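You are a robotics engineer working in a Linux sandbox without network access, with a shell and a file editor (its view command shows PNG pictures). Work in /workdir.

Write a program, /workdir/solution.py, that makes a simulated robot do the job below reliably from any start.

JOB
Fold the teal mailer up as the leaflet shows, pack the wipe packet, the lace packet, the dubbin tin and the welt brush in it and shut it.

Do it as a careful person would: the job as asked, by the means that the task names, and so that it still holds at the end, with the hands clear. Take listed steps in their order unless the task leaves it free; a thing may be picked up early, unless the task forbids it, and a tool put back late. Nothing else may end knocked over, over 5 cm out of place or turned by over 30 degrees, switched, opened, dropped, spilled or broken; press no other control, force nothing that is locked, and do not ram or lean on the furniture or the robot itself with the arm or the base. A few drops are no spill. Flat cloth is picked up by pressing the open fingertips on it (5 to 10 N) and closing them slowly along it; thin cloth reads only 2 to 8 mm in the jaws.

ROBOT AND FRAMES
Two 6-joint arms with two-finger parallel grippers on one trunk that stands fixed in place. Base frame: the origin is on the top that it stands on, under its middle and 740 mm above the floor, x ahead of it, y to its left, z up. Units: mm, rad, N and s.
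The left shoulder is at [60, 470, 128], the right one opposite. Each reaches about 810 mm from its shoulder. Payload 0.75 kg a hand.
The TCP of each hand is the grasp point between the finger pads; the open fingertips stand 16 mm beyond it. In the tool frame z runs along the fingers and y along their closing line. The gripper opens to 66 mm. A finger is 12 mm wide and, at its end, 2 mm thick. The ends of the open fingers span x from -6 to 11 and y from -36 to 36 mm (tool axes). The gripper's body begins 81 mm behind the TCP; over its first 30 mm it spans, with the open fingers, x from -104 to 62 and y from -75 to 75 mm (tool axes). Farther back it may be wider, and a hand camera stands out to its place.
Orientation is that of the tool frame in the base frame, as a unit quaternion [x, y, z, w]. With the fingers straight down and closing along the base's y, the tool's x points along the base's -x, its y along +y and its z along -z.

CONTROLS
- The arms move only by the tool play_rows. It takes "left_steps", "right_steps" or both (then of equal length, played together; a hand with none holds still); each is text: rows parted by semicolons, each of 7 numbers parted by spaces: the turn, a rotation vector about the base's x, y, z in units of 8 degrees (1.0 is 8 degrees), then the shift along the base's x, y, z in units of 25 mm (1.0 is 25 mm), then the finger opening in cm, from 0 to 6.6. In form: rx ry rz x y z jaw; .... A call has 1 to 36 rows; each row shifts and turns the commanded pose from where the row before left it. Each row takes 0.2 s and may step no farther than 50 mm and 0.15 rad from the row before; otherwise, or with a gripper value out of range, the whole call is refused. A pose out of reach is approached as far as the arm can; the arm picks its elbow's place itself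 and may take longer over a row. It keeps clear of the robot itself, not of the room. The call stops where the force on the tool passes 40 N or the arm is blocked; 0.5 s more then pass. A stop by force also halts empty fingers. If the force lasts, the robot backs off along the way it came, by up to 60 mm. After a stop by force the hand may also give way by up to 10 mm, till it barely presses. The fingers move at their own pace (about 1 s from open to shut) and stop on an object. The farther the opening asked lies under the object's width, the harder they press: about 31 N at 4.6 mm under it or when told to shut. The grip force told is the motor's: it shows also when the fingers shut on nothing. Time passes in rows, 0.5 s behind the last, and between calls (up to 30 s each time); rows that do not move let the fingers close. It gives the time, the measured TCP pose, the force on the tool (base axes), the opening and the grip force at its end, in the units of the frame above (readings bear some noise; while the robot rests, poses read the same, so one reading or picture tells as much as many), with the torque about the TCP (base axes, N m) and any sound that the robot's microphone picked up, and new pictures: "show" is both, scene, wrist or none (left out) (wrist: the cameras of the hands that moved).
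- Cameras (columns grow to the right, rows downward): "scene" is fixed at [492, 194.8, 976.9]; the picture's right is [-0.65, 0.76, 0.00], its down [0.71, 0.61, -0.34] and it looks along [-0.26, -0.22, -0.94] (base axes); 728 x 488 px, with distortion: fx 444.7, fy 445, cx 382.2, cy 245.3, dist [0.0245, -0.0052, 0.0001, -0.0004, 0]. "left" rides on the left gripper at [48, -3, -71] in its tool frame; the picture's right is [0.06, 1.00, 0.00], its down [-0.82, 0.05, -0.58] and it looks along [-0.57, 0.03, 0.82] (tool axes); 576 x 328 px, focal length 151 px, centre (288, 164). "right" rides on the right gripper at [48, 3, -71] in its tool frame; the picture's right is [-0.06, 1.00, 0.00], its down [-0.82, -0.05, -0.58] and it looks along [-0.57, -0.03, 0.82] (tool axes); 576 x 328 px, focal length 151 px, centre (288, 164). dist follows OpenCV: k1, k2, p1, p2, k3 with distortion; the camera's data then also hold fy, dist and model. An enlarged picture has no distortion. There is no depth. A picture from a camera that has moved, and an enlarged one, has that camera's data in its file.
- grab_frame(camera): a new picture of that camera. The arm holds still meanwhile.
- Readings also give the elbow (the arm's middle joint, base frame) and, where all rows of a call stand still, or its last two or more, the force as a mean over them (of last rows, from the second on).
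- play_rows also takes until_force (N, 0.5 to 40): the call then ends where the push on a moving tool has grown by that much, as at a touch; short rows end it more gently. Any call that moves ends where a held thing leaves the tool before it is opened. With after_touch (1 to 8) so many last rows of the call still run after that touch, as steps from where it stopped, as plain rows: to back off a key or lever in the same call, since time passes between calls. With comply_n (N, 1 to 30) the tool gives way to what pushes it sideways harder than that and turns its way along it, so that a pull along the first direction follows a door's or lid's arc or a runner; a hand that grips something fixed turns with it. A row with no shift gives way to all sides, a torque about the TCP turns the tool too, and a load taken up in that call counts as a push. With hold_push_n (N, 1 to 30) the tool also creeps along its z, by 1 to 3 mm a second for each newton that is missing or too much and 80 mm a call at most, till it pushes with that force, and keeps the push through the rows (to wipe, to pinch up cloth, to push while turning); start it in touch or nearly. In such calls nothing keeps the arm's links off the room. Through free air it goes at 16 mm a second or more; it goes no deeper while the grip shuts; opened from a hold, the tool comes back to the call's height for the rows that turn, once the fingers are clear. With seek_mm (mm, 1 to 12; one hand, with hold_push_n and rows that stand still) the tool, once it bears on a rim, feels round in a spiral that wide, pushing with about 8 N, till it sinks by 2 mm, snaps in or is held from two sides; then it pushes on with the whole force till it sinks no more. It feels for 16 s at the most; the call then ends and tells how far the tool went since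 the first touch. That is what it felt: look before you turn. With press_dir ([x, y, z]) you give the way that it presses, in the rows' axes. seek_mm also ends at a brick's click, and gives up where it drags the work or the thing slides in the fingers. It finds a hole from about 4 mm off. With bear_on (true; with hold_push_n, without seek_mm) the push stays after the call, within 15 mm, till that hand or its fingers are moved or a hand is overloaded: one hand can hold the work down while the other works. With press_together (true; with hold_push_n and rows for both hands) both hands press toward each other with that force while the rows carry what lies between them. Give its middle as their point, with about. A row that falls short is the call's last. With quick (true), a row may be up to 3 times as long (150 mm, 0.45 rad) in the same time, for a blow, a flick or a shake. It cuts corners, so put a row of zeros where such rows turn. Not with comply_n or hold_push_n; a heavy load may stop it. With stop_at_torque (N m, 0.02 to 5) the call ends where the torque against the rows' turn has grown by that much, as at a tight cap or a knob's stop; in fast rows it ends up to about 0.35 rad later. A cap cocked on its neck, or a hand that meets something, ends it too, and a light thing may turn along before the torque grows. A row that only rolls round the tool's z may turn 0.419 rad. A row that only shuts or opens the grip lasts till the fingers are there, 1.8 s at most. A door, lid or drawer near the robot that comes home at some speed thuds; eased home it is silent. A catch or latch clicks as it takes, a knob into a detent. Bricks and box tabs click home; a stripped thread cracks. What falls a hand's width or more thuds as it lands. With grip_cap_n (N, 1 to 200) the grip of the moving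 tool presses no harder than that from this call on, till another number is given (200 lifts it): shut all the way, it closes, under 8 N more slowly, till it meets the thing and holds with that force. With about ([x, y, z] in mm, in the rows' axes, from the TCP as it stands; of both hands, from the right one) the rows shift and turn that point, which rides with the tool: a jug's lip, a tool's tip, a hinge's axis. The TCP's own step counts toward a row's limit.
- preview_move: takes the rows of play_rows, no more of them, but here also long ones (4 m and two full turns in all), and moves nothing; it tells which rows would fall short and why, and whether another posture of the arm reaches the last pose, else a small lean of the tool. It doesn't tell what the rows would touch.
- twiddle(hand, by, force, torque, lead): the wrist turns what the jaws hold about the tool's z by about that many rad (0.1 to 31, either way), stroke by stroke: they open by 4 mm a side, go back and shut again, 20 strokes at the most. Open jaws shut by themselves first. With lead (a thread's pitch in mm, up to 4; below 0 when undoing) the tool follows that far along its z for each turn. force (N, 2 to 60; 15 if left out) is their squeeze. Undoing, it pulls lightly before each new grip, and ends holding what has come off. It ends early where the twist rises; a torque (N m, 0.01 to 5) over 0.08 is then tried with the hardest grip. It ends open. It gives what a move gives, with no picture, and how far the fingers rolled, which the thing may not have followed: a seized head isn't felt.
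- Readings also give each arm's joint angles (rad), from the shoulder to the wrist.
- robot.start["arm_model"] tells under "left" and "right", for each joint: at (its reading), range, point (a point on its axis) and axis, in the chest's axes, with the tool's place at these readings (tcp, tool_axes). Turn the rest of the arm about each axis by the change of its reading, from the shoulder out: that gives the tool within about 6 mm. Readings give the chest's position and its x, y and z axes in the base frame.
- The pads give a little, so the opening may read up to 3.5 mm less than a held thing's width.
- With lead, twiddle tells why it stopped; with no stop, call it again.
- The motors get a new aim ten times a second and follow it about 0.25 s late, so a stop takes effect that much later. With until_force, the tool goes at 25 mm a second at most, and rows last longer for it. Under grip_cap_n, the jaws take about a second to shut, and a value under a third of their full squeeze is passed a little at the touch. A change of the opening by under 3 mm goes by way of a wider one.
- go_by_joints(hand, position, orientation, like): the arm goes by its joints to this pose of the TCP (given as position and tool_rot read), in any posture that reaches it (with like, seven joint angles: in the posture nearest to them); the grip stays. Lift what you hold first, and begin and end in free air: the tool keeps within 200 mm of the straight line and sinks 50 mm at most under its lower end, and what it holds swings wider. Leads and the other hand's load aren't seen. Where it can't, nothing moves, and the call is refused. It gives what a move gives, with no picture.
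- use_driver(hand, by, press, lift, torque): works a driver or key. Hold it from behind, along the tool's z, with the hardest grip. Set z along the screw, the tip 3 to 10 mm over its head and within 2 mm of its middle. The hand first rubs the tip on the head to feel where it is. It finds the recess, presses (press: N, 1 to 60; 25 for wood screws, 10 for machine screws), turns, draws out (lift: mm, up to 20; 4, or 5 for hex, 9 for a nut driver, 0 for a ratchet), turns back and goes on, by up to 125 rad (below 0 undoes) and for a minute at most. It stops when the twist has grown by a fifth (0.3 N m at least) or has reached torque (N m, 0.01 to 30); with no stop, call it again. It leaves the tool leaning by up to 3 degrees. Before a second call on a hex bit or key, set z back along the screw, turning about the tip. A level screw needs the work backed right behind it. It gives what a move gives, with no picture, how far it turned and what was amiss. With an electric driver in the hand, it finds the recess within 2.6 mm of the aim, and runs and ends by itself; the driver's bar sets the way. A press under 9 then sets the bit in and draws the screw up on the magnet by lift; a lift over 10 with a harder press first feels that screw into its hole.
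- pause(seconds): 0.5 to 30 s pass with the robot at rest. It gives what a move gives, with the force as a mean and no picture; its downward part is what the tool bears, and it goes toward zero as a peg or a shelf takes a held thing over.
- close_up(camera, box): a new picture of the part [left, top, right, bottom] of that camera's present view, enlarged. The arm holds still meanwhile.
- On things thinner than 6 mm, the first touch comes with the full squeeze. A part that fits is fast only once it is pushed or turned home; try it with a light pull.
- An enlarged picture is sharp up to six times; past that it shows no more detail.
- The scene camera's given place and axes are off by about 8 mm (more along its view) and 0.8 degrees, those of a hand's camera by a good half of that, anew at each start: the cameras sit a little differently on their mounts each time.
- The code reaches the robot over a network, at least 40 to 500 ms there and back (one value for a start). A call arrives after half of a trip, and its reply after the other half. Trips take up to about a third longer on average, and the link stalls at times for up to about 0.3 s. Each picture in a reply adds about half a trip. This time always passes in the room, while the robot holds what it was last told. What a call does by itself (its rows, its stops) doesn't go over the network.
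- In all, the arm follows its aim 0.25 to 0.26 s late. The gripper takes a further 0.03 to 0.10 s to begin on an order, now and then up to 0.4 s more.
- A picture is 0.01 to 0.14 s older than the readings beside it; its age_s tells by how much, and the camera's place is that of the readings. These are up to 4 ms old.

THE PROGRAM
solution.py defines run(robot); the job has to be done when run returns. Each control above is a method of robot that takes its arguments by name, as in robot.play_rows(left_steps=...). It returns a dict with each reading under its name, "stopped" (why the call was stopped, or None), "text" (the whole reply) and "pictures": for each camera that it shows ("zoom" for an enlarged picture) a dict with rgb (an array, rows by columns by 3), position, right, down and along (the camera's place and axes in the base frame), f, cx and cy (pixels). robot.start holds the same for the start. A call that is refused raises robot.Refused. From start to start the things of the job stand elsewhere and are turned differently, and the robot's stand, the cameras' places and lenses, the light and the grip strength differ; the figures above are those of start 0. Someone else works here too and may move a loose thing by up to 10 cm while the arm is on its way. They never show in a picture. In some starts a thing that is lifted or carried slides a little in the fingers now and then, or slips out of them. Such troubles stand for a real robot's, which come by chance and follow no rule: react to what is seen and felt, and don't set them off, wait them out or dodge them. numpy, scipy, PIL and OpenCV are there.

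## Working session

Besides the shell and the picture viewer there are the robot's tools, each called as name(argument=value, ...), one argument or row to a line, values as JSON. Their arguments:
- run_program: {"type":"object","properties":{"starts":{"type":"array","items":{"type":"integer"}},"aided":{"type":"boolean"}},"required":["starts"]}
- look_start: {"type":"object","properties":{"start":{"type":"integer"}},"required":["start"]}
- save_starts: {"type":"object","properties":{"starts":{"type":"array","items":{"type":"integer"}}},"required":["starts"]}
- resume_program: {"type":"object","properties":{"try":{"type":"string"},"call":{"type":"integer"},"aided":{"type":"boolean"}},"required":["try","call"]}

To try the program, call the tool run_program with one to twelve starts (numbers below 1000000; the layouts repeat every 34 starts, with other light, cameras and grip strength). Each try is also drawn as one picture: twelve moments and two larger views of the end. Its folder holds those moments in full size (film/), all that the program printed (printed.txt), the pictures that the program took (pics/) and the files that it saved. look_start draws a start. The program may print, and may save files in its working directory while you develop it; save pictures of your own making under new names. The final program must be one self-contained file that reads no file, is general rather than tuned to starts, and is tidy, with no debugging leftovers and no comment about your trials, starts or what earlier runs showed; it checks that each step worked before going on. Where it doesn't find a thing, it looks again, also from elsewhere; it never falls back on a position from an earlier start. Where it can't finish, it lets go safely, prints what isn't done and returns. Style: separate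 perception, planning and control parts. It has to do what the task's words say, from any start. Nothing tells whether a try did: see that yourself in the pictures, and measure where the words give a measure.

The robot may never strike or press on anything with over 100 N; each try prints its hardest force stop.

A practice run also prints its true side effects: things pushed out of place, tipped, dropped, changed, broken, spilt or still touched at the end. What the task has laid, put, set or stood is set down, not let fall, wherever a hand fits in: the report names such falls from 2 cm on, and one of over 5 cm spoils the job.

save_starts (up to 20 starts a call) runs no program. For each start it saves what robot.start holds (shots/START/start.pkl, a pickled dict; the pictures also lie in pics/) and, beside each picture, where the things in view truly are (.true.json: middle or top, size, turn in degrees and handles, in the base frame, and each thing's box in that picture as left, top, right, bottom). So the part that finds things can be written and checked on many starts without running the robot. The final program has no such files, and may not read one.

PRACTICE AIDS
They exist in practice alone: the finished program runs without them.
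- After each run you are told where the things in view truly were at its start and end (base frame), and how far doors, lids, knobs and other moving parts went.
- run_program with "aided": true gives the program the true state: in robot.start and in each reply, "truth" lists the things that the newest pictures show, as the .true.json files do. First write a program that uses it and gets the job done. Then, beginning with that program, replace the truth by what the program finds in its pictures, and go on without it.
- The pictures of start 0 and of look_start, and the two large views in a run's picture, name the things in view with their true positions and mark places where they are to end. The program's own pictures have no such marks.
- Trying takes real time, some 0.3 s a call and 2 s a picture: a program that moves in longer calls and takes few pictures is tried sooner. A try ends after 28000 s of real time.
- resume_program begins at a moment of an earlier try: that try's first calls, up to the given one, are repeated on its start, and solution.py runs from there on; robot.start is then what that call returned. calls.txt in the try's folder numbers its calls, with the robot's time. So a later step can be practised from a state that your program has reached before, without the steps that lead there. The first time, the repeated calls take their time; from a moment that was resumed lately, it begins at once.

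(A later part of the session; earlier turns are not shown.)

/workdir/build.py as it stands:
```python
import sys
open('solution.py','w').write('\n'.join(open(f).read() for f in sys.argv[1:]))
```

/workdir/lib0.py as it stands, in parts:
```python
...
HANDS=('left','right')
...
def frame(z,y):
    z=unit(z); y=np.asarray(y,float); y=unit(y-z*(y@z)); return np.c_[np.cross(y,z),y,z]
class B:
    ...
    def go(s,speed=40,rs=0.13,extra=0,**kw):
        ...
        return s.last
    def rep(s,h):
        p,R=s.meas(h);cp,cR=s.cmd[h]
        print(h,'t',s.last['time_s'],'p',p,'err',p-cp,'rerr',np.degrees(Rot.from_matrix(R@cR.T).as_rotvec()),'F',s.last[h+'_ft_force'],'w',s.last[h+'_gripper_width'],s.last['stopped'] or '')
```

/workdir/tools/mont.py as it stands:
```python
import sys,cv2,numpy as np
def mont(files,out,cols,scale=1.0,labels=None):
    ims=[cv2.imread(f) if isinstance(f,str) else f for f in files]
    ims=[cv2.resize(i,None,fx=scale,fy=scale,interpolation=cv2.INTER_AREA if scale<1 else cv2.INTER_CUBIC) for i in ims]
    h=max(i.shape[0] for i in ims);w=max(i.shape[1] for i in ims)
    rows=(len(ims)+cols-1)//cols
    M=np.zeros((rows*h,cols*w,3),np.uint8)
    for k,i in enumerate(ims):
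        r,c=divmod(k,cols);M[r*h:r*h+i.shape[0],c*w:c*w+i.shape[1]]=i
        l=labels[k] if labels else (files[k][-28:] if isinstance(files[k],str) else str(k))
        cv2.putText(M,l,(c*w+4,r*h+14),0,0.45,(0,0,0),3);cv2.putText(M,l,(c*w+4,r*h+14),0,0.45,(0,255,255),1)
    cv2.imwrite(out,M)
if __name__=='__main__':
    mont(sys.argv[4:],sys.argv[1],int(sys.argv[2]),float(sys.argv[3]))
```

run_program(
  starts=[30],
  aided=true,
)

```text
start 30: the program ran to its end; ended at 17 s after 16 calls; force stops 0; side effects: none; picture: runs/004_start30/film.png
truly, at the start (base frame, mm): teal mailer middle [271.0, -25.0, 2.0], turned 67.0 degrees; wipe packet middle [193.0, 244.0, 9.0], turned -153.0 degrees; teal mailer inside top [267.0, -24.0, 3.0], turned 67.0 degrees; lace packet middle [270.0, 376.0, 9.0], turned -27.0 degrees; dubbin tin middle [50.0, -204.0, 9.0], turned -74.0 degrees; welt brush middle [192.0, -307.0, 10.0], turned -14.0 degrees; teal mailer left front ear middle [305.0, -171.0, 2.0], turned to -0.0 degrees (shut 90.0, open 0.0); teal mailer right inner wall middle [347.0, 156.0, 2.0], turned to 0.0 degrees (shut 90.0, open 0.0); teal mailer right wall top middle [334.0, 125.0, 2.0], turned to 0.0 degrees (shut 90.0, open 0.0); teal mailer front wall middle [353.0, -60.0, 2.0], turned to 0.0 degrees (shut 90.0, open 0.0); teal mailer right outer wall middle [321.0, 94.0, 2.0], turned to -0.0 degrees (shut 90.0, open 0.0); teal mailer right back ear middle [237.0, 121.0, 2.0], turned to 0.0 degrees (shut 90.0, open 0.0); teal mailer left outer wall middle [220.0, -144.0, 2.0], turned to -0.0 degrees (shut 90.0, open 0.0); teal mailer left wall top middle [207.0, -175.0, 2.0], turned to 0.0 degrees (shut 90.0, open 0.0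); teal mailer right front ear middle [399.0, 52.0, 2.0], turned to -0.0 degrees (shut 90.0, open 0.0); teal mailer left inner wall middle [194.0, -206.0, 2.0], turned to 0.0 degrees (shut 90.0, open 0.0)
truly, at the end (base frame, mm): teal mailer middle [271.0, -25.0, 2.0], turned 67.0 degrees; wipe packet middle [193.0, 244.0, 9.0], turned -153.0 degrees; teal mailer inside top [267.0, -24.0, 3.0], turned 67.0 degrees; lace packet middle [270.0, 376.0, 9.0], turned -27.0 degrees; dubbin tin middle [50.0, -204.0, 9.0], turned -74.0 degrees; welt brush middle [192.0, -307.0, 10.0], turned -14.0 degrees; teal mailer tuck flap middle [30.0, 77.0, 2.0], turned to -0.0 degrees (shut 90.0, open 0.0); teal mailer right lid wing middle [149.0, 145.0, 2.0], turned to 0.0 degrees (shut 90.0, open 0.0); teal mailer lid middle [107.0, 44.0, 2.0], turned to -0.0 degrees (shut 90.0, open 0.0); teal mailer left front ear middle [305.0, -171.0, 2.0], turned to -0.0 degrees (shut 90.0, open 0.0); teal mailer left wall top middle [207.0, -175.0, 2.0], turned to 0.0 degrees (shut 90.0, open 0.0); teal mailer left outer wall middle [220.0, -144.0, 2.0], turned to -0.0 degrees (shut 90.0, open 0.0); teal mailer left inner wall middle [194.0, -206.0, 2.0], turned to 0.0 degrees (shut 90.0, open 0.0); teal mailer right back ear middle [237.0, 121.0, 2.0], turned to 0.0 degrees (shut 90.0, open 0.0); teal mailer back wall middle [188.0, 10.0, 2.0], turned to -0.0 degrees (shut 90.0, open 0.0); teal mailer left lid wing middle [64.0, -56.0, 2.0], turned to 0.0 degrees (shut 90.0, open 0.0)
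truly, parts that move: teal mailer left front ear turns from 90 (shut) to 0 (open) degrees: -0 at the start, -0 to -0 on the way, -0 at the end; teal mailer right inner wall turns from 90 (shut) to 0 (open) degrees: 0 at the start, 0 to 0 on the way, 0 at the end; teal mailer right wall top turns from 90 (shut) to 0 (open) degrees: 0 at the start, 0 to 0 on the way, 0 at the end; teal mailer front wall turns from 90 (shut) to 0 (open) degrees: 0 at the start, 0 to 0 on the way, 0 at the end; teal mailer right outer wall turns from 90 (shut) to 0 (open) degrees: -0 at the start, -0 to -0 on the way, -0 at the end; teal mailer right back ear turns from 90 (shut) to 0 (open) degrees: 0 at the start, 0 to 0 on the way, 0 at the end; teal mailer left outer wall turns from 90 (shut) to 0 (open) degrees: -0 at the start, -0 to -0 on the way, -0 at the end; teal mailer left wall top turns from 90 (shut) to 0 (open) degrees: 0 at the start, 0 to 0 on the way, 0 at the end
-249.6  201.4] err [2.1 0.4 1.4] rerr [-0.5  0.2  0. ] F [2.4, 1.1, 0.7] w 66.1 
left t 2.3 p [249.  250.  200.6] err [-1.   0.   0.6] rerr [0.3 0.3 0.1] F [1.9, -2.7, 1.8] w 65.9 
right t 2.3 p [ 251.8 -250.   200.9] err [1.8 0.  0.9] rerr [-0.5  0.1 -0.2] F [2.2, 2.1, 2.0] w 66.1 
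left t 3.1 p [248.9 250.  200.6] err [-1.1  0.   0.6] rerr [0.3 0.3 0.2] F [1.9, -3.2, 1.1] w 65.9 
right t 3.1 p [ 251.7 -250.1  200.9] err [ 1.7 -0.1  0.9] rerr [-0.5  0.1 -0.2] F [1.9, 2.3, 0.3] w 66.1 
left t 4.0 p [248.9 250.1 200.5] err [-1.1  0.1  0.5] rerr [0.3 0.3 0.2] F [1.0, -1.7, 1.2] w 65.9 
right t 4.0 p [ 251.7 -250.1  200.9] err [ 1.7 -0.1  0.9] rerr [-0.5  0.1 -0.2] F [2.3, 1.9, 0.9] w 66.1 
left t 5.2 p [248.3 250.7 107.5] err [-1.7  0.7  7.5] rerr [-0.3 -0.3  0.2] F [-0.4, 1.1, 1.7] w 65.9 
left t 6.1 p [247.2 252.  105.9] err [-2.8  2.   0.9] rerr [0.  0.1 0.2] F [0.0, -0.3, -1.0] w 65.9 
left t 6.9 p [246.7 252.8 108.5] err [-3.3  2.8 -1.5] rerr [0.3 0.5 0.2] F [0.6, 0.0, -3.3] w 65.9 
left t 7.8 p [251.5 251.9 111.9] err [-3.5  1.9  1.9] rerr [-0.1  0.   0.1] F [-1.8, 1.8, -0.7] w 65.9 
left t 8.6 p [256.5 252.3 112.3] err [-3.5  2.3  2.3] rerr [-0.1 -0.1  0.2] F [-1.7, 1.9, -1.3] w 65.9 
left t 9.5 p [258.9 254.3 112.4] err [-1.1 -0.7  2.4] rerr [-0.1 -0.1  0.2] F [1.2, -1.3, -0.4] w 65.9 
left t 10.3 p [259.5 258.5 110.7] err [-0.5 -1.5  0.7] rerr [0.2 0.2 0.1] F [2.9, -2.7, 0.8] w 65.9 
left t 13.6 p [149.4 203.6 123. ] err [-0.6  3.6  3. ] rerr [0.1 0.9 0.4] F [-1.7, 2.0, -1.3] w 65.9 
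left t 15.5 p [ 59.5 151.7  56.8] err [-0.5  1.7  6.8] rerr [-0.6  0.3 -1.1] F [0.8, -0.7, 1.2] w 65.9 
time_s: 15.5
left_position: [59.5, 151.7, 56.8]
left_tool_rot: [0.686, 0.647, -0.275, 0.186]
left_ft_force: [0.8, -0.7, 1.2]
left_torque: [0.02, 0.05, -0.03]
left_gripper_width: 65.9
left_grasp_force: 0.0
left_joint angles: [1.435, -0.211, 0.0, 2.611, 1.168, 0.239, -1.279]
left_elbow: [59.2, 474.0, 433.5]
right_position: [251.1, -250.6, 200.8]
right_tool_rot: [0.002, 1.0, -0.003, 0.0]
right_ft_force: [1.5, 1.6, 0.8]
right_torque: [-0.03, 0.01, -0.01]
right_gripper_width: 66.1
right_grasp_force: 0.1
right_joint angles: [0.855, -0.216, 0.0, 1.897, -0.003, 1.464, 0.859]
right_elbow: [55.4, -473.6, 433.5]
left joints allow a turn about the tool's z of: [1.745, -4.363]
chest position: [0.0, 0.0, 127.9]
chest axes: [[1.0, 0.0, 0.0], [0.0, 1.0, 0.0], [0.0, 0.0, 1.0]]
right t 17.1 p [ 296.  -202.3  151.8] err [-4.  -2.3  1.8] rerr [-0.3  0.  -0.2] F [-2.1, -2.3, -0.8] w 66.1
```

```bash
cd /workdir; ls runs/004_start30/pics/*.png; python3 tools/mont.py view/m.png 2 1.2 runs/004_start30/pics/01[3-6]*.png
```

```text
runs/004_start30/pics/000_left.png
runs/004_start30/pics/000_right.png
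runs/004_start30/pics/000_scene.png
runs/004_start30/pics/015_left.png
runs/004_start30/pics/015_scene.png
runs/004_start30/pics/016_zoom.png
runs/004_start30/pics/017_right.png
runs/004_start30/pics/018_zoom.png
```

View /workdir/view/m.png

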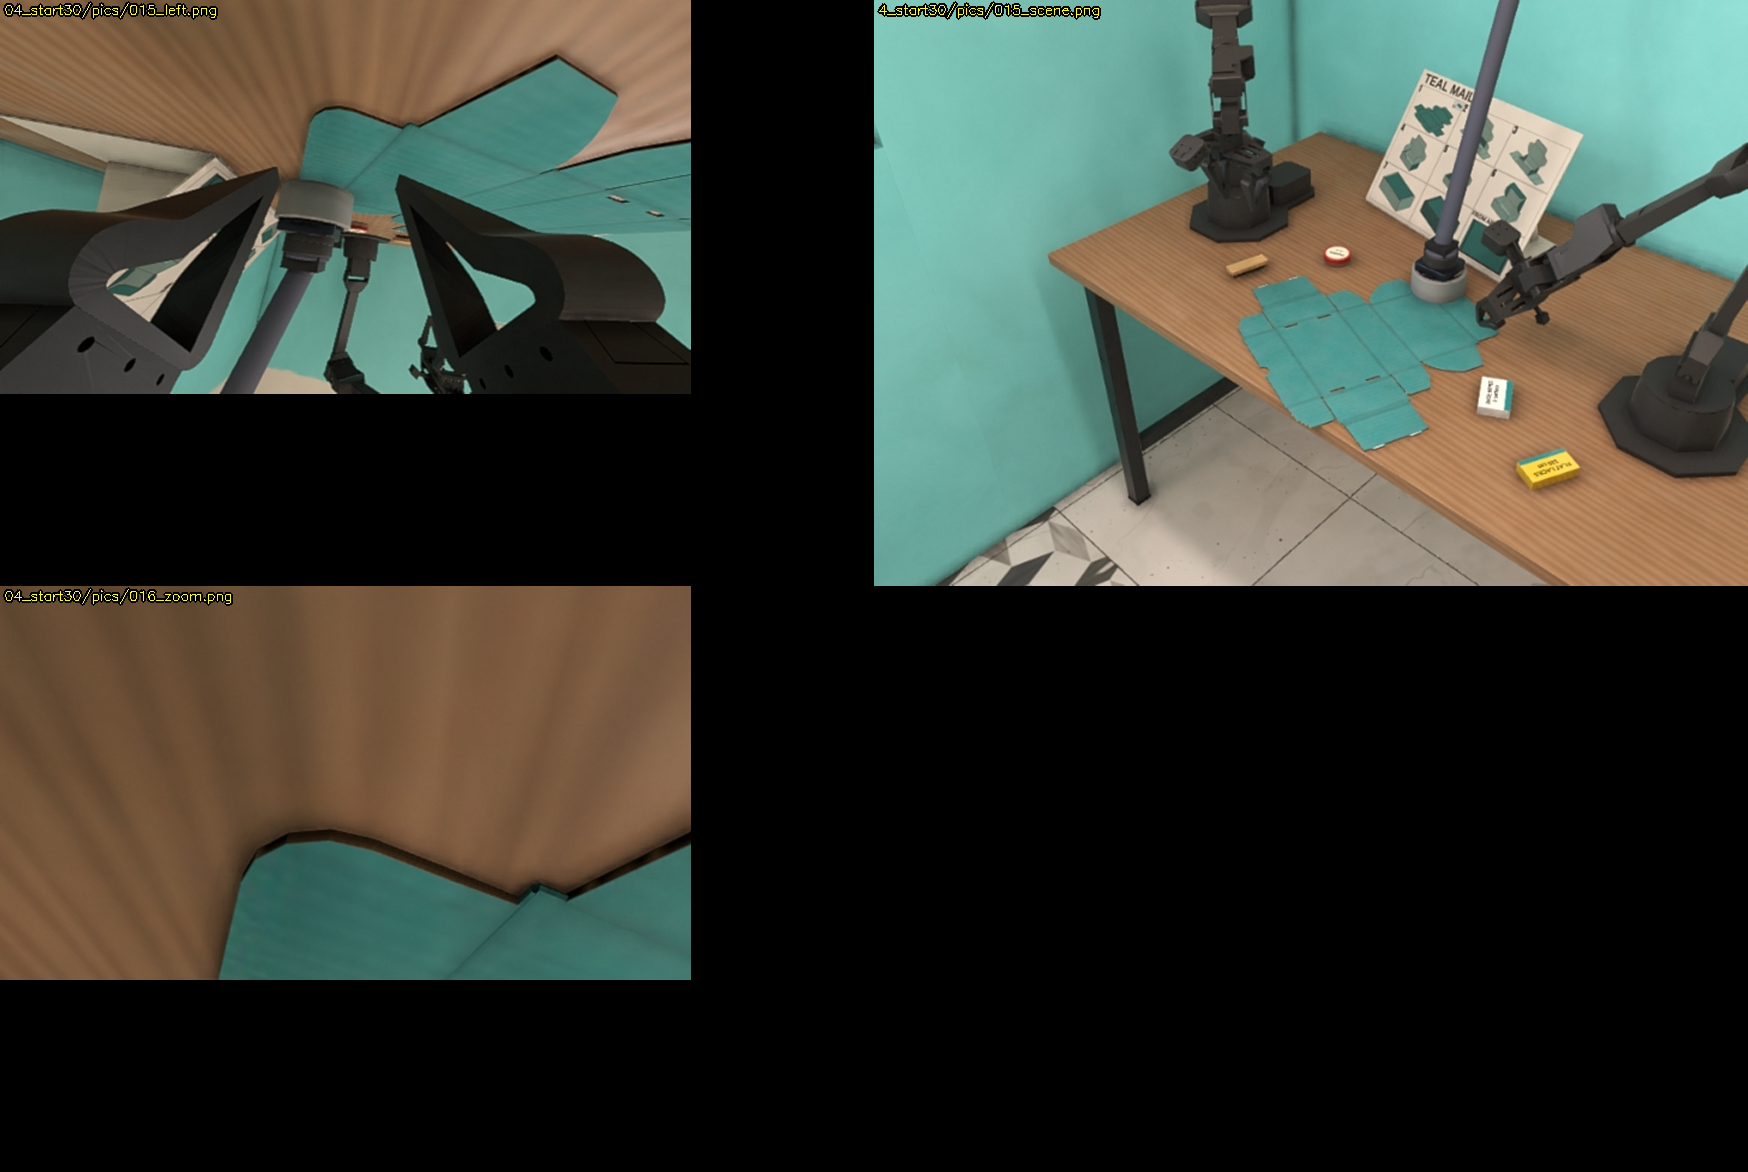

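```bash
cd /workdir; cat >> lib0.py <<'E'
    def truth(s,look=False):
        if look: s.last=s.r.grab_frame(camera='scene')
        if not hasattr(s,'T'): s.T={}
        cur={t['name']:t for t in s.last.get('truth',[])}
        s.T.update(cur)
        m=s.T['teal mailer'];a=np.radians(m['yaw']-90)
        s.Rm=Rot.from_rotvec([0,0,a]).as_matrix(); s.pm=np.array(m['centre'][:2]+[0.])
        print('   TRUE',m['centre'],m['yaw'],m['tilt'],{''.join(w[0] for w in n.split()[2:]):t['now'] for n,t in sorted(cur.items()) if 'now' in t and abs(t['now'])>0.5})
    def P(s,x,y,z): return s.pm+s.Rm@np.array([x,y,z],float)
    def tip(s,p,z,y,jaw,f=0):
        R=s.Rm@frame(z,y)
        return (s.P(*p)-R@np.array([0,f*jaw/2,16]),R,jaw)
E
cat > e.py <<'E'
def run(robot):
    b=B(robot); b.truth()
    # right hand holds the base
    zr=[0,0.5,-1]
    b.go(right=b.tip([0,-60,100],zr,[1,0,0],0),left=b.tip([0,250,100],[0,-1,-1],[1,0,0],0),show='scene'); b.truth()
    b.go(right=b.tip([0,-60,25],zr,[1,0,0],0),left=b.tip([0,250,25],[0,-1,-1],[1,0,0],0))
    for z in [15,10,5,0,-5,-10,-15]:
        b.go(right=b.tip([0,-60,z],zr,[1,0,0],0),left=b.tip([0,250,max(z,-5)],[0,-1,-1],[1,0,0],0),extra=2)
    robot.close_up(camera='left',box=[192,90,384,200])
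    for y in [240,230,220,215]:
        b.go(left=b.tip([0,y,-5],[0,-1,-1],[1,0,0],0),extra=2); b.truth()
    robot.close_up(camera='left',box=[192,90,384,200])
    for y,z in [(215,5),(212,15),(205,30),(190,50),(160,70),(120,80),(90,80)]:
        b.go(left=b.tip([0,y,z],[0,-1,-1],[1,0,0],0),speed=5,show='both' if z in(15,50,80) else 'none'); b.truth()
    b.go(left=b.tip([0,230,80],[0,-1,-1],[1,0,0],0),speed=15,show='both'); b.truth()
    for i in range(3):
        b.last=robot.pause(seconds=5); b.truth()
E
python3 build.py lib0.py e.py
```

```text
(no output)
```

run_program(
  starts=[23],
  aided=true,
)

```text
start 23: the program ran to its end; ended at 63 s after 26 calls; force stops 1, the hardest at 40 N; side effects: kit mailer is still touched; picture: runs/005_start23/film.png
truly, at the start (base frame, mm): teal mailer middle [228.0, 7.0, 2.0], turned 88.0 degrees; wipe packet middle [173.0, 325.0, 9.0], turned 32.0 degrees; teal mailer inside top [224.0, 7.0, 3.0], turned 88.0 degrees; lace packet middle [69.0, 249.0, 9.0], turned -11.0 degrees; dubbin tin middle [171.0, -372.0, 9.0], turned -29.0 degrees; welt brush middle [247.0, -301.0, 10.0], turned 85.0 degrees; teal mailer left front ear middle [313.0, -117.0, 2.0], turned to -0.0 degrees (shut 90.0, open 0.0); teal mailer right front ear middle [320.0, 125.0, 2.0], turned to -0.0 degrees (shut 90.0, open 0.0); teal mailer left inner wall middle [222.0, -190.0, 2.0], turned to 0.0 degrees (shut 90.0, open 0.0); teal mailer front wall middle [317.0, 4.0, 2.0], turned to 0.0 degrees (shut 90.0, open 0.0); teal mailer left wall top middle [223.0, -156.0, 2.0], turned to 0.0 degrees (shut 90.0, open 0.0); teal mailer left outer wall middle [224.0, -122.0, 2.0], turned to -0.0 degrees (shut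 90.0, open 0.0); teal mailer right outer wall middle [232.0, 135.0, 2.0], turned to -0.0 degrees (shut 90.0, open 0.0); teal mailer right wall top middle [233.0, 169.0, 2.0], turned to 0.0 degrees (shut 90.0, open 0.0); teal mailer right inner wall middle [234.0, 203.0, 2.0], turned to 0.0 degrees (shut 90.0, open 0.0); teal mailer right back ear middle [143.0, 130.0, 2.0], turned to 0.0 degrees (shut 90.0, open 0.0)
truly, at the end (base frame, mm): teal mailer middle [230.0, 12.0, 2.0], turned 89.0 degrees; wipe packet middle [173.0, 325.0, 9.0], turned 32.0 degrees; teal mailer inside top [226.0, 12.0, 3.0], turned 89.0 degrees; lace packet middle [69.0, 249.0, 9.0], turned -11.0 degrees; dubbin tin middle [171.0, -372.0, 9.0], turned -29.0 degrees; welt brush middle [247.0, -301.0, 10.0], turned 85.0 degrees; teal mailer left outer wall middle [227.0, -117.0, 2.0], turned to 0.0 degrees (shut 90.0, open 0.0); teal mailer left wall top middle [226.0, -150.0, 2.0], turned to -0.0 degrees (shut 90.0, open 0.0); teal mailer left front ear middle [315.0, -111.0, 2.0], turned to 0.0 degrees (shut 90.0, open 0.0); teal mailer left back ear middle [139.0, -106.0, 2.0], turned to 0.0 degrees (shut 90.0, open 0.0); teal mailer front wall middle [319.0, 10.0, 2.0], turned to 0.1 degrees (shut 90.0, open 0.0); teal mailer back wall middle [140.0, 15.0, 2.0], turned to -0.0 degrees (shut 90.0, open 0.0); teal mailer right inner wall middle [235.0, 208.0, 2.0], turned to -0.0 degrees (shut 90.0, open 0.0); teal mailer left inner wall middle [225.0, -184.0, 2.0], turned to -0.0 degrees (shut 90.0, open 0.0); teal mailer right wall top middle [234.0, 175.0, 2.0], turned to -0.0 degrees (shut 90.0, open 0.0); teal mailer right outer wall middle [233.0, 141.0, 2.0], turned to 0.1 degrees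 (shut 90.0, open 0.0)
truly, parts that move: teal mailer left front ear turns from 90 (shut) to 0 (open) degrees: -0 at the start, -0 to -0 on the way, 0 at the end; teal mailer right front ear turns from 90 (shut) to 0 (open) degrees: -0 at the start, -0 to -0 on the way, -0 at the end; teal mailer left inner wall turns from 90 (shut) to 0 (open) degrees: 0 at the start, 0 to 0 on the way, -0 at the end; teal mailer front wall turns from 90 (shut) to 0 (open) degrees: 0 at the start, 0 to 0.1 on the way, 0.1 at the end; teal mailer left wall top turns from 90 (shut) to 0 (open) degrees: 0 at the start, 0 to 0 on the way, -0 at the end; teal mailer left outer wall turns from 90 (shut) to 0 (open) degrees: -0 at the start, -0 to -0 on the way, 0 at the end; teal mailer right outer wall turns from 90 (shut) to 0 (open) degrees: -0 at the start, -0 to 0.2 on the way, 0.1 at the end; teal mailer right wall top turns from 90 (shut) to 0 (open) degrees: 0 at the start, 0 to 0 on the way, -0 at the end
.7 -0.7] F [1.3, 0.6, 1.7] w 0.0 
right t 13.5 p [225.7 -61.6  17.1] err [ 0.  -1.5  7.8] rerr [-1.2 -0.5 -0.4] F [-0.1, -2.0, 6.7] w 0.0 
left t 15.1 p [236.6 268.9  14.7] err [-0.5  0.7  8.4] rerr [-0.7  0.7 -0.7] F [1.7, 0.4, 2.3] w 0.0 
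right t 15.1 p [226.4 -59.4  16.7] err [ 0.7  0.7 12.4] rerr [-0.5 -0.7 -0.3] F [-1.1, -4.4, 12.9] w 0.0 
left t 16.8 p [236.4 269.   14.5] err [-0.7  0.8  8.2] rerr [-0.7  0.7 -0.7] F [0.5, -0.4, 1.6] w 0.0 
right t 16.8 p [227.3 -57.4  16.7] err [ 1.6  2.7 17.4] rerr [ 0.2 -1.  -0.4] F [-1.6, -5.6, 18.6] w 0.0 
left t 19.2 p [234.1 262.4  13.7] err [-2.7  4.2  7.4] rerr [-0.6  1.2 -0.2] F [-2.8, 5.7, 6.6] w 0.0 
   TRUE [230.0, 12.0, 2.0] 88.0 0 {}
left t 21.0 p [236.2 259.3  13.7] err [-2.2  6.1  7.4] rerr [-0.6  1.3  0.1] F [-5.5, 12.1, 12.6] w 0.0 
   TRUE [230.0, 12.0, 2.0] 88.0 0 {}
left t 22.4 p [236.1 257.7  13.7] err [-2.  14.5  7.4] rerr [-0.7  1.7  0.3] F [0.0, -2.2, 0.8] w 0.0 stopped in row 2 (left hand): the force on the tool passed its limit at 40 N (the readings are from after the stop); the commanded pose is now the measured one
   TRUE [230.0, 12.0, 2.0] 88.0 0 {}
left t 24.1 p [236.8 257.1  13.6] err [-1.1 18.9  7.3] rerr [-0.6  1.8  0.9] F [-2.2, 8.6, 7.7] w 0.0 
   TRUE [230.0, 12.0, 2.0] 88.0 0 {}
left t 26.4 p [233.3 255.6  19.1] err [-4.6 17.4  2.8] rerr [0.  2.3 0.5] F [-0.8, 0.0, -2.7] w 0.0 
   TRUE [230.0, 12.0, 2.0] 88.0 0 {}
left t 28.0 p [234.5 252.3  29.6] err [-3.3 17.1  3.3] rerr [0.  2.3 0.5] F [-1.0, -0.1, -3.2] w 0.0 
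   TRUE [230.0, 12.0, 2.0] 88.0 0 {}
left t 30.3 p [233.5 246.2  44.6] err [-4.  18.   3.3] rerr [-0.   2.3  0.7] F [0.4, 0.5, -2.9] w 0.0 
   TRUE [230.0, 12.0, 2.0] 88.0 0 {}
left t 32.4 p [232.7 230.8  62.4] err [-4.3 17.6  1.1] rerr [-0.   2.4  0.3] F [0.8, 0.0, -2.9] w 0.0 
   TRUE [230.0, 12.0, 2.0] 88.0 0 {}
left t 35.5 p [233.  202.1  82.4] err [-3.  18.9  1.1] rerr [0.1 2.3 0.4] F [0.3, 1.1, -1.8] w 0.0 
   TRUE [230.0, 12.0, 2.0] 88.0 0 {}
left t 38.3 p [232.6 161.   95.8] err [-2.  17.8  4.5] rerr [-0.1  1.7  0.3] F [-1.7, 2.4, 0.6] w 0.0 
   TRUE [230.0, 12.0, 2.0] 88.0 0 {}
left t 41.0 p [231.4 132.1  95.5] err [-2.1 18.8  4.2] rerr [0.  1.6 0.1] F [-2.4, 2.3, 1.0] w 0.0 
   TRUE [230.0, 12.0, 2.0] 89.0 0 {}
left t 44.6 p [234.9 266.8  98.2] err [ 0.7 13.5  6.9] rerr [-0.6  1.6  0.2] F [2.8, -1.2, -1.8] w 0.0 
   TRUE [230.0, 12.0, 2.0] 89.0 0 {}
   TRUE [230.0, 12.0, 2.0] 89.0 0 {}
   TRUE [230.0, 12.0, 2.0] 89.0 0 {}
   TRUE [230.0, 12.0, 2.0] 89.0 0 {}
```

```bash
cd /workdir; head -22 runs/005_start23/printed.txt; ls runs/005_start23/pics/*.png; python3 tools/mont.py view/m.png 2 1 runs/005_start23/pics/*zoom.png runs/005_start23/film/05*  runs/005_start23/film/07*
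```

```text
   TRUE [228.0, 7.0, 2.0] 88.0 0 {}
left t 3.6 p [236.4 268.9 119.3] err [-0.7  0.7  8. ] rerr [-0.1  0.5 -0.5] F [0.6, -0.9, 1.5] w 0.0 
right t 3.6 p [225.1 -61.7 113.3] err [-0.6 -1.6 -1. ] rerr [-2.2  0.  -0.2] F [1.7, 4.0, 0.0] w 0.0 
   TRUE [228.0, 7.0, 2.0] 88.0 0 {}
left t 5.3 p [235.7 269.4  44.8] err [-1.4  1.2  8.5] rerr [-0.6  0.6 -1.2] F [1.8, -0.2, 1.1] w 0.0 
right t 5.3 p [226.3 -61.6  47.5] err [ 0.6 -1.5  8.2] rerr [-1.3 -0.5 -0.3] F [0.8, 0.4, 1.9] w 0.0 
left t 7.0 p [236.3 269.1  33.9] err [-0.8  0.9  7.6] rerr [-0.7  0.7 -0.7] F [0.8, -0.3, 1.8] w 0.0 
right t 7.0 p [226.  -61.2  36.9] err [ 0.3 -1.1  7.6] rerr [-1.3 -0.5 -0.4] F [-0.7, 0.9, 0.9] w 0.0 
left t 8.7 p [237.  269.   29.5] err [-0.1  0.8  8.2] rerr [-0.7  0.7 -0.5] F [0.6, 0.6, 2.6] w 0.0 
right t 8.7 p [225.7 -61.7  30.6] err [ 0.  -1.6  6.3] rerr [-1.4 -0.4 -0.3] F [-0.3, 0.3, 1.4] w 0.0 
left t 10.3 p [237.6 268.9  24.3] err [0.5 0.7 8. ] rerr [-0.7  0.7 -0.5] F [0.8, -0.3, 1.4] w 0.0 
right t 10.3 p [225.6 -62.   25.8] err [-0.1 -1.9  6.5] rerr [-1.3 -0.4 -0.3] F [0.7, 1.1, 1.4] w 0.0 
left t 11.9 p [236.7 268.9  19.2] err [-0.4  0.7  7.9] rerr [-0.7  0.7 -0.7] F [-0.5, 0.5, 1.5] w 0.0 
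right t 11.9 p [225.3 -62.6  20.1] err [-0.4 -2.5  5.8] rerr [-1.3 -0.4 -0.3] F [0.5, 0.2, 1.0] w 0.0 
left t 13.5 p [236.9 268.7  14.9] err [-0.2  0.5  8.6] rerr [-0.7  0.7 -0.7] F [1.3, 0.6, 1.7] w 0.0 
right t 13.5 p [225.7 -61.6  17.1] err [ 0.  -1.5  7.8] rerr [-1.2 -0.5 -0.4] F [-0.1, -2.0, 6.7] w 0.0 
left t 15.1 p [236.6 268.9  14.7] err [-0.5  0.7  8.4] rerr [-0.7  0.7 -0.7] F [1.7, 0.4, 2.3] w 0.0 
right t 15.1 p [226.4 -59.4  16.7] err [ 0.7  0.7 12.4] rerr [-0.5 -0.7 -0.3] F [-1.1, -4.4, 12.9] w 0.0 
left t 16.8 p [236.4 269.   14.5] err [-0.7  0.8  8.2] rerr [-0.7  0.7 -0.7] F [0.5, -0.4, 1.6] w 0.0 
right t 16.8 p [227.3 -57.4  16.7] err [ 1.6  2.7 17.4] rerr [ 0.2 -1.  -0.4] F [-1.6, -5.6, 18.6] w 0.0 
left t 19.2 p [234.1 262.4  13.7] err [-2.7  4.2  7.4] rerr [-0.6  1.2 -0.2] F [-2.8, 5.7, 6.6] w 0.0 
   TRUE [230.0, 12.0, 2.0] 88.0 0 {}
runs/005_start23/pics/000_left.png
runs/005_start23/pics/000_right.png
runs/005_start23/pics/000_scene.png
runs/005_start23/pics/001_scene.png
runs/005_start23/pics/012_zoom.png
runs/005_start23/pics/018_zoom.png
runs/005_start23/pics/021_left.png
runs/005_start23/pics/021_scene.png
runs/005_start23/pics/023_left.png
runs/005_start23/pics/023_scene.png
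runs/005_start23/pics/025_left.png
runs/005_start23/pics/025_scene.png
runs/005_start23/pics/026_left.png
runs/005_start23/pics/026_scene.png
runs/005_start23/pics/027_left.png
runs/005_start23/pics/027_scene.png
```

View /workdir/view/m.png

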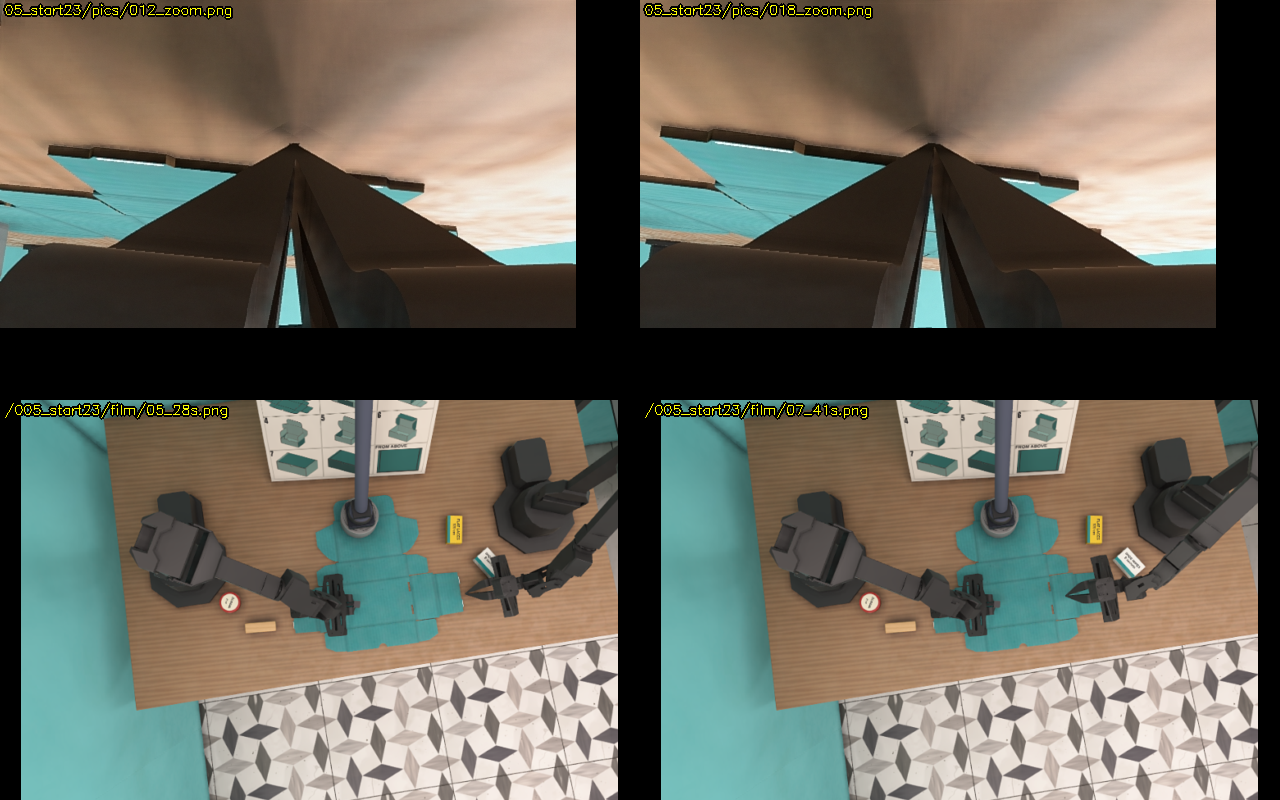

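```bash
cd /workdir; cat > kin.py <<'E'
import numpy as np
from scipy.spatial.transform import Rotation as Rot
SIDE={'left':1.0,'right':-1.0}
def rx(a): c,s=np.cos(a),np.sin(a); return np.array([[1,0,0],[0,c,-s],[0,s,c]])
def ry(a): c,s=np.cos(a),np.sin(a); return np.array([[c,0,s],[0,1,0],[-s,0,c]])
def rz(a): c,s=np.cos(a),np.sin(a); return np.array([[c,-s,0],[s,c,0],[0,0,1]])
UPPER,FORE,HAND,BEND=305.94,300.0,199.7,1.3734
FLANGE=np.array([[0,0,1.],[0,1,0],[-1,0,0]])
QLO=np.array([-3.054,-1.815,0.035,-3.054,-1.832,-3.054]);QHI=np.array([3.054,1.221,3.106,3.054,2.199,3.054])
def chain(h,q):
    m=-SIDE[h]
    sh=np.array([60,470*SIDE[h],128.])
    R0=rz(m*q[0]); el=sh+R0@ry(q[1]-BEND)[:,0]*UPPER
    R2=R0@ry(q[1]+q[2]-np.pi/2); wr=el+R2[:,0]*FORE
    R3=R2@rx(m*q[3]); R4=R3@ry(q[4]); R=R4@rx(m*q[5])@FLANGE
    pts=np.array([sh,sh,el,wr,wr,wr]); ax=np.array([[0,0,m],R0[:,1],R0[:,1],m*R2[:,0],R3[:,1],m*R4[:,0]])
    return wr+R[:,2]*HAND,R,pts,ax
def fk(h,q): return chain(h,q)[:2]
def jac(h,q):
    p,R,pts,ax=chain(h,q); return np.r_[np.cross(ax,p-pts).T,ax.T]
def ik(h,p,R,near):
    m=-SIDE[h]
    w=p-R[:,2]*HAND-np.array([60,470*SIDE[h],128.])
    d=np.linalg.norm(w)
    if d>UPPER+FORE-0.5: return None
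    q0=m*np.arctan2(w[1],w[0]); e=np.arctan2(w[2],np.hypot(w[0],w[1]))
    a=np.arccos((UPPER**2+d*d-FORE**2)/(2*UPPER*d)); b=np.arccos((FORE**2+d*d-UPPER**2)/(2*FORE*d))
    q1=BEND-(e+a); q2=np.pi/2-q1-(e-b)
    W=(rz(m*q0)@ry(q1+q2-np.pi/2)).T@R@FLANGE.T
    best=None
    for s in (1,-1):
        q4=s*np.arccos(np.clip(W[0,0],-1,1)); q3=np.arctan2(s*W[1,0],-s*W[2,0]); q5=np.arctan2(s*W[0,1],s*W[0,2])
        q=np.array([q0,q1,q2,m*q3,q4,m*q5])
        q[[3,5]]+=2*np.pi*np.round((near-q)[[3,5]]/(2*np.pi))
        if best is None or np.abs(q-near).sum()<np.abs(best-near).sum(): best=q
    return best
def qof(r,h): return np.delete(np.array(r[h+'_joint angles'],float),2)
E
python3 - <<'E'
from kin import *
import pickle
for s in range(0,34,5):
    d=pickle.load(open(f'shots/{s}/start.pkl','rb'))
    for h in SIDE:
        q=qof(d,h);p,R=fk(h,q);Rm=Rot.from_quat(d[h+'_tool_rot']).as_matrix()
        print(s,h,np.round(p-d[h+'_position'],1),np.round(np.degrees(Rot.from_matrix(R@Rm.T).as_rotvec()),2),np.round(ik(h,np.array(d[h+'_position']),Rm,q)-q,4),d[h+'_position'])
E
cat > e.py <<'E'
def run(robot):
    import time
    b=B(robot); b.truth()
    rng=np.random.default_rng(1);log=[]
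    D=frame([0,0,-1],[0,1,0])
    b.go(left=([330,380,250],D),right=([330,-380,250],D))
    pics=[]
    sc=b.last=robot.grab_frame(camera='scene'); b.truth(); c=sc['pictures']['scene']
    def px(P):
        d=P-c['position'];return np.array([c['cx']+c['f']*(d@c['right'])/(d@c['along']),c['cy']+c['f']*(d@c['down'])/(d@c['along'])])
    for X,Y in [(0,0),(60,120),(60,-120),(-60,120),(-60,-120),(-200,80),(-200,-80),(70,0)]:
        u=px(b.P(X,Y,0));w=70 if X else 170
        robot.close_up(camera='scene',box=[int(u[0]-w),int(u[1]-w*.67),int(u[0]+w),int(u[1]+w*.67)])
    for k in range(14):
        base={}
        for h,s in (('left',1),('right',-1)):
            while True:
                p=np.array([rng.uniform(130,350),s*rng.uniform(120,260),rng.uniform(70,170)])
                R=frame([rng.uniform(-.3,.6),-s*rng.uniform(0,1.3),-1],[0,1,0])@rz(rng.uniform(-1.6,1.6))
                q=ik(h,p,R,qof(b.last,h))
                if q is not None and q[2]>0.6 and abs(q[5])<2.6 and abs(q[3])<1.5 and q[4]>0.3: break
            base[h]=(p,R,66)
        for j in range(7):
            t=base if j==0 else {h:(b.cmd[h][0]+rng.normal(size=3)*[3,8,15][j%3],Rot.from_rotvec(rng.normal(size=3)*0.03).as_matrix()@b.cmd[h][1]) for h in HANDS}
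            if j==6: t={h:(None,None) for h in HANDS}
            r=b.go(**t,speed=rng.choice([5,10,30]) if j else 35,show='wrist' if j in(0,5) else 'none')
            log.append((dict(b.cmd),{k:v for k,v in r.items() if k not in('truth',)}))
    pickle.dump(log,open('log.pkl','wb'))
E
sed -i 's/^    def rep(s,h):/    def rep(s,h):\n        if QUIET: return/; s/^HANDS=/QUIET=False\nHANDS=/' lib0.py; echo "QUIET=True" >> e.py; python3 build.py kin.py lib0.py e.py
```

```text
0 left [-0.1 -0.6  0.1] [-0.01  0.04 -0.06] [-0.0007 -0.0019  0.003  -0.0007 -0.0014  0.0002] [331.8, 117.5, 204.9]
0 right [-0.3  0.5 -0.2] [ 0.06  0.06 -0.04] [-0.0005 -0.0007  0.0004 -0.0015  0.0005 -0.0014] [333.1, -116.7, 242.4]
5 left [ 0.4 -0.4 -0.3] [ 0.07  0.15 -0.03] [ 0.0003 -0.0035  0.0027 -0.0007 -0.002   0.0006] [309.6, 281.4, 313.9]
5 right [ 0.3  0.2 -0.6] [-0.06  0.14 -0.08] [ 0.0008 -0.0052  0.0075 -0.0015 -0.0045 -0.001 ] [351.3, -31.9, 203.2]
10 left [ 0.1 -0.4  0.2] [-0.04  0.08 -0.08] [ 0.0002 -0.0018  0.0028 -0.0015 -0.0014  0.0012] [285.6, 209.4, 311.1]
10 right [ 0.5 -0.5 -0.2] [-0.05  0.04  0.06] [ 0.0014 -0.0004 -0.0002 -0.     -0.0006  0.0024] [345.3, -70.7, 204.0]
15 left [ 0.3  0.5 -0.1] [0.09 0.06 0.06] [ 0.0012 -0.0008  0.0009  0.0006 -0.0019  0.0002] [370.9, 190.4, 205.5]
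15 right [ 0.6  0.1 -0.1] [-0.    0.1  -0.06] [ 0.0016 -0.0024  0.0029 -0.0013 -0.0015  0.0006] [321.8, -142.8, 205.1]
20 left [ 0.2 -0.4  0. ] [0.   0.03 0.06] [-0.0002 -0.0022  0.0034 -0.0004 -0.0017 -0.0012] [386.6, 154.8, 204.8]
20 right [ 0.   0.  -0.4] [-0.07  0.12 -0.04] [ 0.0004 -0.0016  0.0008 -0.0008 -0.0015 -0.0004] [302.4, -181.5, 263.8]
25 left [ 0.  -0.4 -0.2] [-0.02  0.16 -0.06] [ 0.0005 -0.0025  0.0031 -0.0023 -0.0021  0.0015] [329.2, 124.8, 205.0]
25 right [-0.   0.3 -0. ] [-0.03  0.08  0.02] [-0.0003 -0.0018  0.0022 -0.0008 -0.0017 -0.    ] [304.5, -178.2, 272.8]
30 left [ 0.1 -0.3 -0. ] [0.04 0.08 0.05] [ 0.0001 -0.0021  0.0028 -0.0006 -0.002  -0.0008] [314.7, 159.5, 234.3]
30 right [0.2 0.5 0.4] [ 0.06  0.1  -0.06] [ 0.0002 -0.0022  0.0043 -0.0019 -0.0027 -0.0008] [372.6, -186.1, 205.7]
```

run_program(
  starts=[4],
  aided=true,
)

```text
start 4: the program crashed; ended at 5 s after 10 calls; force stops 0; side effects: none; picture: runs/006_start4/film.png
truly, at the start (base frame, mm): teal mailer middle [276.0, -26.0, 2.0], turned 79.0 degrees; wipe packet middle [125.0, 261.0, 9.0], turned 140.0 degrees; teal mailer inside top [272.0, -25.0, 3.0], turned 79.0 degrees; lace packet middle [288.0, 295.0, 9.0], turned 145.0 degrees; dubbin tin middle [311.0, -313.0, 9.0], turned -9.0 degrees; welt brush middle [91.0, -290.0, 10.0], turned -165.0 degrees; teal mailer left front ear middle [339.0, -162.0, 2.0], turned to -0.0 degrees (shut 90.0, open 0.0); teal mailer left outer wall middle [251.0, -153.0, 2.0], turned to -0.0 degrees (shut 90.0, open 0.0); teal mailer left wall top middle [244.0, -186.0, 2.0], turned to 0.0 degrees (shut 90.0, open 0.0); teal mailer left inner wall middle [238.0, -218.0, 2.0], turned to 0.0 degrees (shut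 90.0, open 0.0); teal mailer right outer wall middle [301.0, 101.0, 2.0], turned to -0.0 degrees (shut 90.0, open 0.0); teal mailer right wall top middle [308.0, 134.0, 2.0], turned to 0.0 degrees (shut 90.0, open 0.0); teal mailer right inner wall middle [314.0, 166.0, 2.0], turned to 0.0 degrees (shut 90.0, open 0.0); teal mailer right front ear middle [386.0, 76.0, 2.0], turned to -0.0 degrees (shut 90.0, open 0.0); teal mailer front wall middle [363.0, -43.0, 2.0], turned to 0.0 degrees (shut 90.0, open 0.0); teal mailer right back ear middle [213.0, 110.0, 2.0], turned to 0.0 degrees (shut 90.0, open 0.0)
truly, at the end (base frame, mm): teal mailer middle [276.0, -26.0, 2.0], turned 79.0 degrees; wipe packet middle [125.0, 261.0, 9.0], turned 140.0 degrees; teal mailer inside top [272.0, -25.0, 3.0], turned 79.0 degrees; lace packet middle [288.0, 295.0, 9.0], turned 145.0 degrees; dubbin tin middle [311.0, -313.0, 9.0], turned -9.0 degrees; welt brush middle [91.0, -290.0, 10.0], turned -165.0 degrees; teal mailer left inner wall middle [238.0, -218.0, 2.0], turned to 0.0 degrees (shut 90.0, open 0.0); teal mailer right inner wall middle [314.0, 166.0, 2.0], turned to 0.0 degrees (shut 90.0, open 0.0); teal mailer left wall top middle [244.0, -186.0, 2.0], turned to 0.0 degrees (shut 90.0, open 0.0); teal mailer left front ear middle [339.0, -162.0, 2.0], turned to -0.0 degrees (shut 90.0, open 0.0); teal mailer left outer wall middle [251.0, -153.0, 2.0], turned to -0.0 degrees (shut 90.0, open 0.0); teal mailer right wall top middle [308.0, 134.0, 2.0], turned to 0.0 degrees (shut 90.0, open 0.0); teal mailer right outer wall middle [301.0, 101.0, 2.0], turned to -0.0 degrees (shut 90.0, open 0.0); teal mailer right back ear middle [213.0, 110.0, 2.0], turned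 to 0.0 degrees (shut 90.0, open 0.0); teal mailer left back ear middle [166.0, -128.0, 2.0], turned to 0.0 degrees (shut 90.0, open 0.0); teal mailer right front ear middle [386.0, 76.0, 2.0], turned to -0.0 degrees (shut 90.0, open 0.0)
truly, parts that move: teal mailer left front ear turns from 90 (shut) to 0 (open) degrees: -0 at the start, -0 to -0 on the way, -0 at the end; teal mailer left outer wall turns from 90 (shut) to 0 (open) degrees: -0 at the start, -0 to -0 on the way, -0 at the end; teal mailer left wall top turns from 90 (shut) to 0 (open) degrees: 0 at the start, 0 to 0 on the way, 0 at the end; teal mailer left inner wall turns from 90 (shut) to 0 (open) degrees: 0 at the start, 0 to 0 on the way, 0 at the end; teal mailer right outer wall turns from 90 (shut) to 0 (open) degrees: -0 at the start, -0 to -0 on the way, -0 at the end; teal mailer right wall top turns from 90 (shut) to 0 (open) degrees: 0 at the start, 0 to 0 on the way, 0 at the end; teal mailer right inner wall turns from 90 (shut) to 0 (open) degrees: 0 at the start, 0 to 0 on the way, 0 at the end; teal mailer right front ear turns from 90 (shut) to 0 (open) degrees: -0 at the start, -0 to -0 on the way, -0 at the end
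   TRUE [276.0, -26.0, 2.0] 79.0 0 {}
   TRUE [276.0, -26.0, 2.0] 79.0 0 {}
Traceback (most recent call last):
  File "solution.py", line 109, in run
    q=ik(h,p,R,qof(b.last,h))
               ~~~^^^^^^^^^^
  File "solution.py", line 37, in qof
    def qof(r,h): return np.delete(np.array(r[h+'_joint angles'],float),2)
                                            ~^^^^^^^^^^^^^^^^^^^
KeyError: 'left_joint angles'
```

```bash
cd /workdir; ls runs/*start4/
```

```text
calls.txt
film
film.png
pics
printed.txt
solution.py
```

```bash
cd /workdir; sed -i 's/305.94,300.0,199.7,1.3734/305.85,300.0,199.7,1.3748/' kin.py; sed -i "s/sc=b.last=robot.grab_frame(camera='scene'); b.truth();/sc=robot.grab_frame(camera='scene');/" e.py; python3 build.py kin.py lib0.py e.py
```

```text
(no output)
```

run_program(
  starts=[4],
  aided=true,
)

```text
start 4: the program ran to its end; ended at 143 s after 108 calls; force stops 0; side effects: none; picture: runs/007_start4/film.png
truly, at the start (base frame, mm): teal mailer middle [276.0, -26.0, 2.0], turned 79.0 degrees; wipe packet middle [125.0, 261.0, 9.0], turned 140.0 degrees; teal mailer inside top [272.0, -25.0, 3.0], turned 79.0 degrees; lace packet middle [288.0, 295.0, 9.0], turned 145.0 degrees; dubbin tin middle [311.0, -313.0, 9.0], turned -9.0 degrees; welt brush middle [91.0, -290.0, 10.0], turned -165.0 degrees; teal mailer left front ear middle [339.0, -162.0, 2.0], turned to -0.0 degrees (shut 90.0, open 0.0); teal mailer left outer wall middle [251.0, -153.0, 2.0], turned to -0.0 degrees (shut 90.0, open 0.0); teal mailer left wall top middle [244.0, -186.0, 2.0], turned to 0.0 degrees (shut 90.0, open 0.0); teal mailer left inner wall middle [238.0, -218.0, 2.0], turned to 0.0 degrees (shut 90.0, open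 0.0); teal mailer right outer wall middle [301.0, 101.0, 2.0], turned to -0.0 degrees (shut 90.0, open 0.0); teal mailer right wall top middle [308.0, 134.0, 2.0], turned to 0.0 degrees (shut 90.0, open 0.0); teal mailer right inner wall middle [314.0, 166.0, 2.0], turned to 0.0 degrees (shut 90.0, open 0.0); teal mailer right front ear middle [386.0, 76.0, 2.0], turned to -0.0 degrees (shut 90.0, open 0.0); teal mailer front wall middle [363.0, -43.0, 2.0], turned to 0.0 degrees (shut 90.0, open 0.0); teal mailer right back ear middle [213.0, 110.0, 2.0], turned to 0.0 degrees (shut 90.0, open 0.0)
truly, at the end (base frame, mm): teal mailer middle [276.0, -26.0, 2.0], turned 79.0 degrees; wipe packet middle [125.0, 261.0, 9.0], turned 140.0 degrees; teal mailer inside top [272.0, -25.0, 3.0], turned 79.0 degrees; lace packet middle [295.0, 287.0, 9.0], turned 146.0 degrees; dubbin tin middle [311.0, -313.0, 9.0], turned -9.0 degrees; welt brush middle [91.0, -290.0, 10.0], turned -165.0 degrees; teal mailer left inner wall middle [238.0, -218.0, 2.0], turned to 0.0 degrees (shut 90.0, open 0.0); teal mailer right back ear middle [213.0, 110.0, 2.0], turned to 0.0 degrees (shut 90.0, open 0.0); teal mailer left wall top middle [244.0, -186.0, 2.0], turned to 0.0 degrees (shut 90.0, open 0.0); teal mailer right wall top middle [308.0, 134.0, 2.0], turned to 0.0 degrees (shut 90.0, open 0.0); teal mailer right inner wall middle [314.0, 166.0, 2.0], turned to 0.0 degrees (shut 90.0, open 0.0); teal mailer left outer wall middle [251.0, -153.0, 2.0], turned to -0.0 degrees (shut 90.0, open 0.0); teal mailer right outer wall middle [301.0, 101.0, 2.0], turned to -0.0 degrees (shut 90.0, open 0.0); teal mailer left front ear middle [339.0, -162.0, 2.0], turned to -0.0 degrees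 (shut 90.0, open 0.0); teal mailer right lid wing middle [122.0, 116.0, 2.0], turned to 0.0 degrees (shut 90.0, open 0.0); teal mailer left back ear middle [166.0, -128.0, 2.0], turned to 0.0 degrees (shut 90.0, open 0.0)
truly, parts that move: teal mailer left front ear turns from 90 (shut) to 0 (open) degrees: -0 at the start, -0 to -0 on the way, -0 at the end; teal mailer left outer wall turns from 90 (shut) to 0 (open) degrees: -0 at the start, -0 to -0 on the way, -0 at the end; teal mailer left wall top turns from 90 (shut) to 0 (open) degrees: 0 at the start, 0 to 0 on the way, 0 at the end; teal mailer left inner wall turns from 90 (shut) to 0 (open) degrees: 0 at the start, 0 to 0 on the way, 0 at the end; teal mailer right outer wall turns from 90 (shut) to 0 (open) degrees: -0 at the start, -0 to -0 on the way, -0 at the end; teal mailer right wall top turns from 90 (shut) to 0 (open) degrees: 0 at the start, 0 to 0 on the way, 0 at the end; teal mailer right inner wall turns from 90 (shut) to 0 (open) degrees: 0 at the start, 0 to 0 on the way, 0 at the end; teal mailer right front ear turns from 90 (shut) to 0 (open) degrees: -0 at the start, -0 to -0 on the way, -0 at the end
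   TRUE [276.0, -26.0, 2.0] 79.0 0 {}
```

```bash
cd /workdir; ls runs/007_start4/
```

```text
calls.txt
film
film.png
log.pkl
pics
printed.txt
solution.py
```

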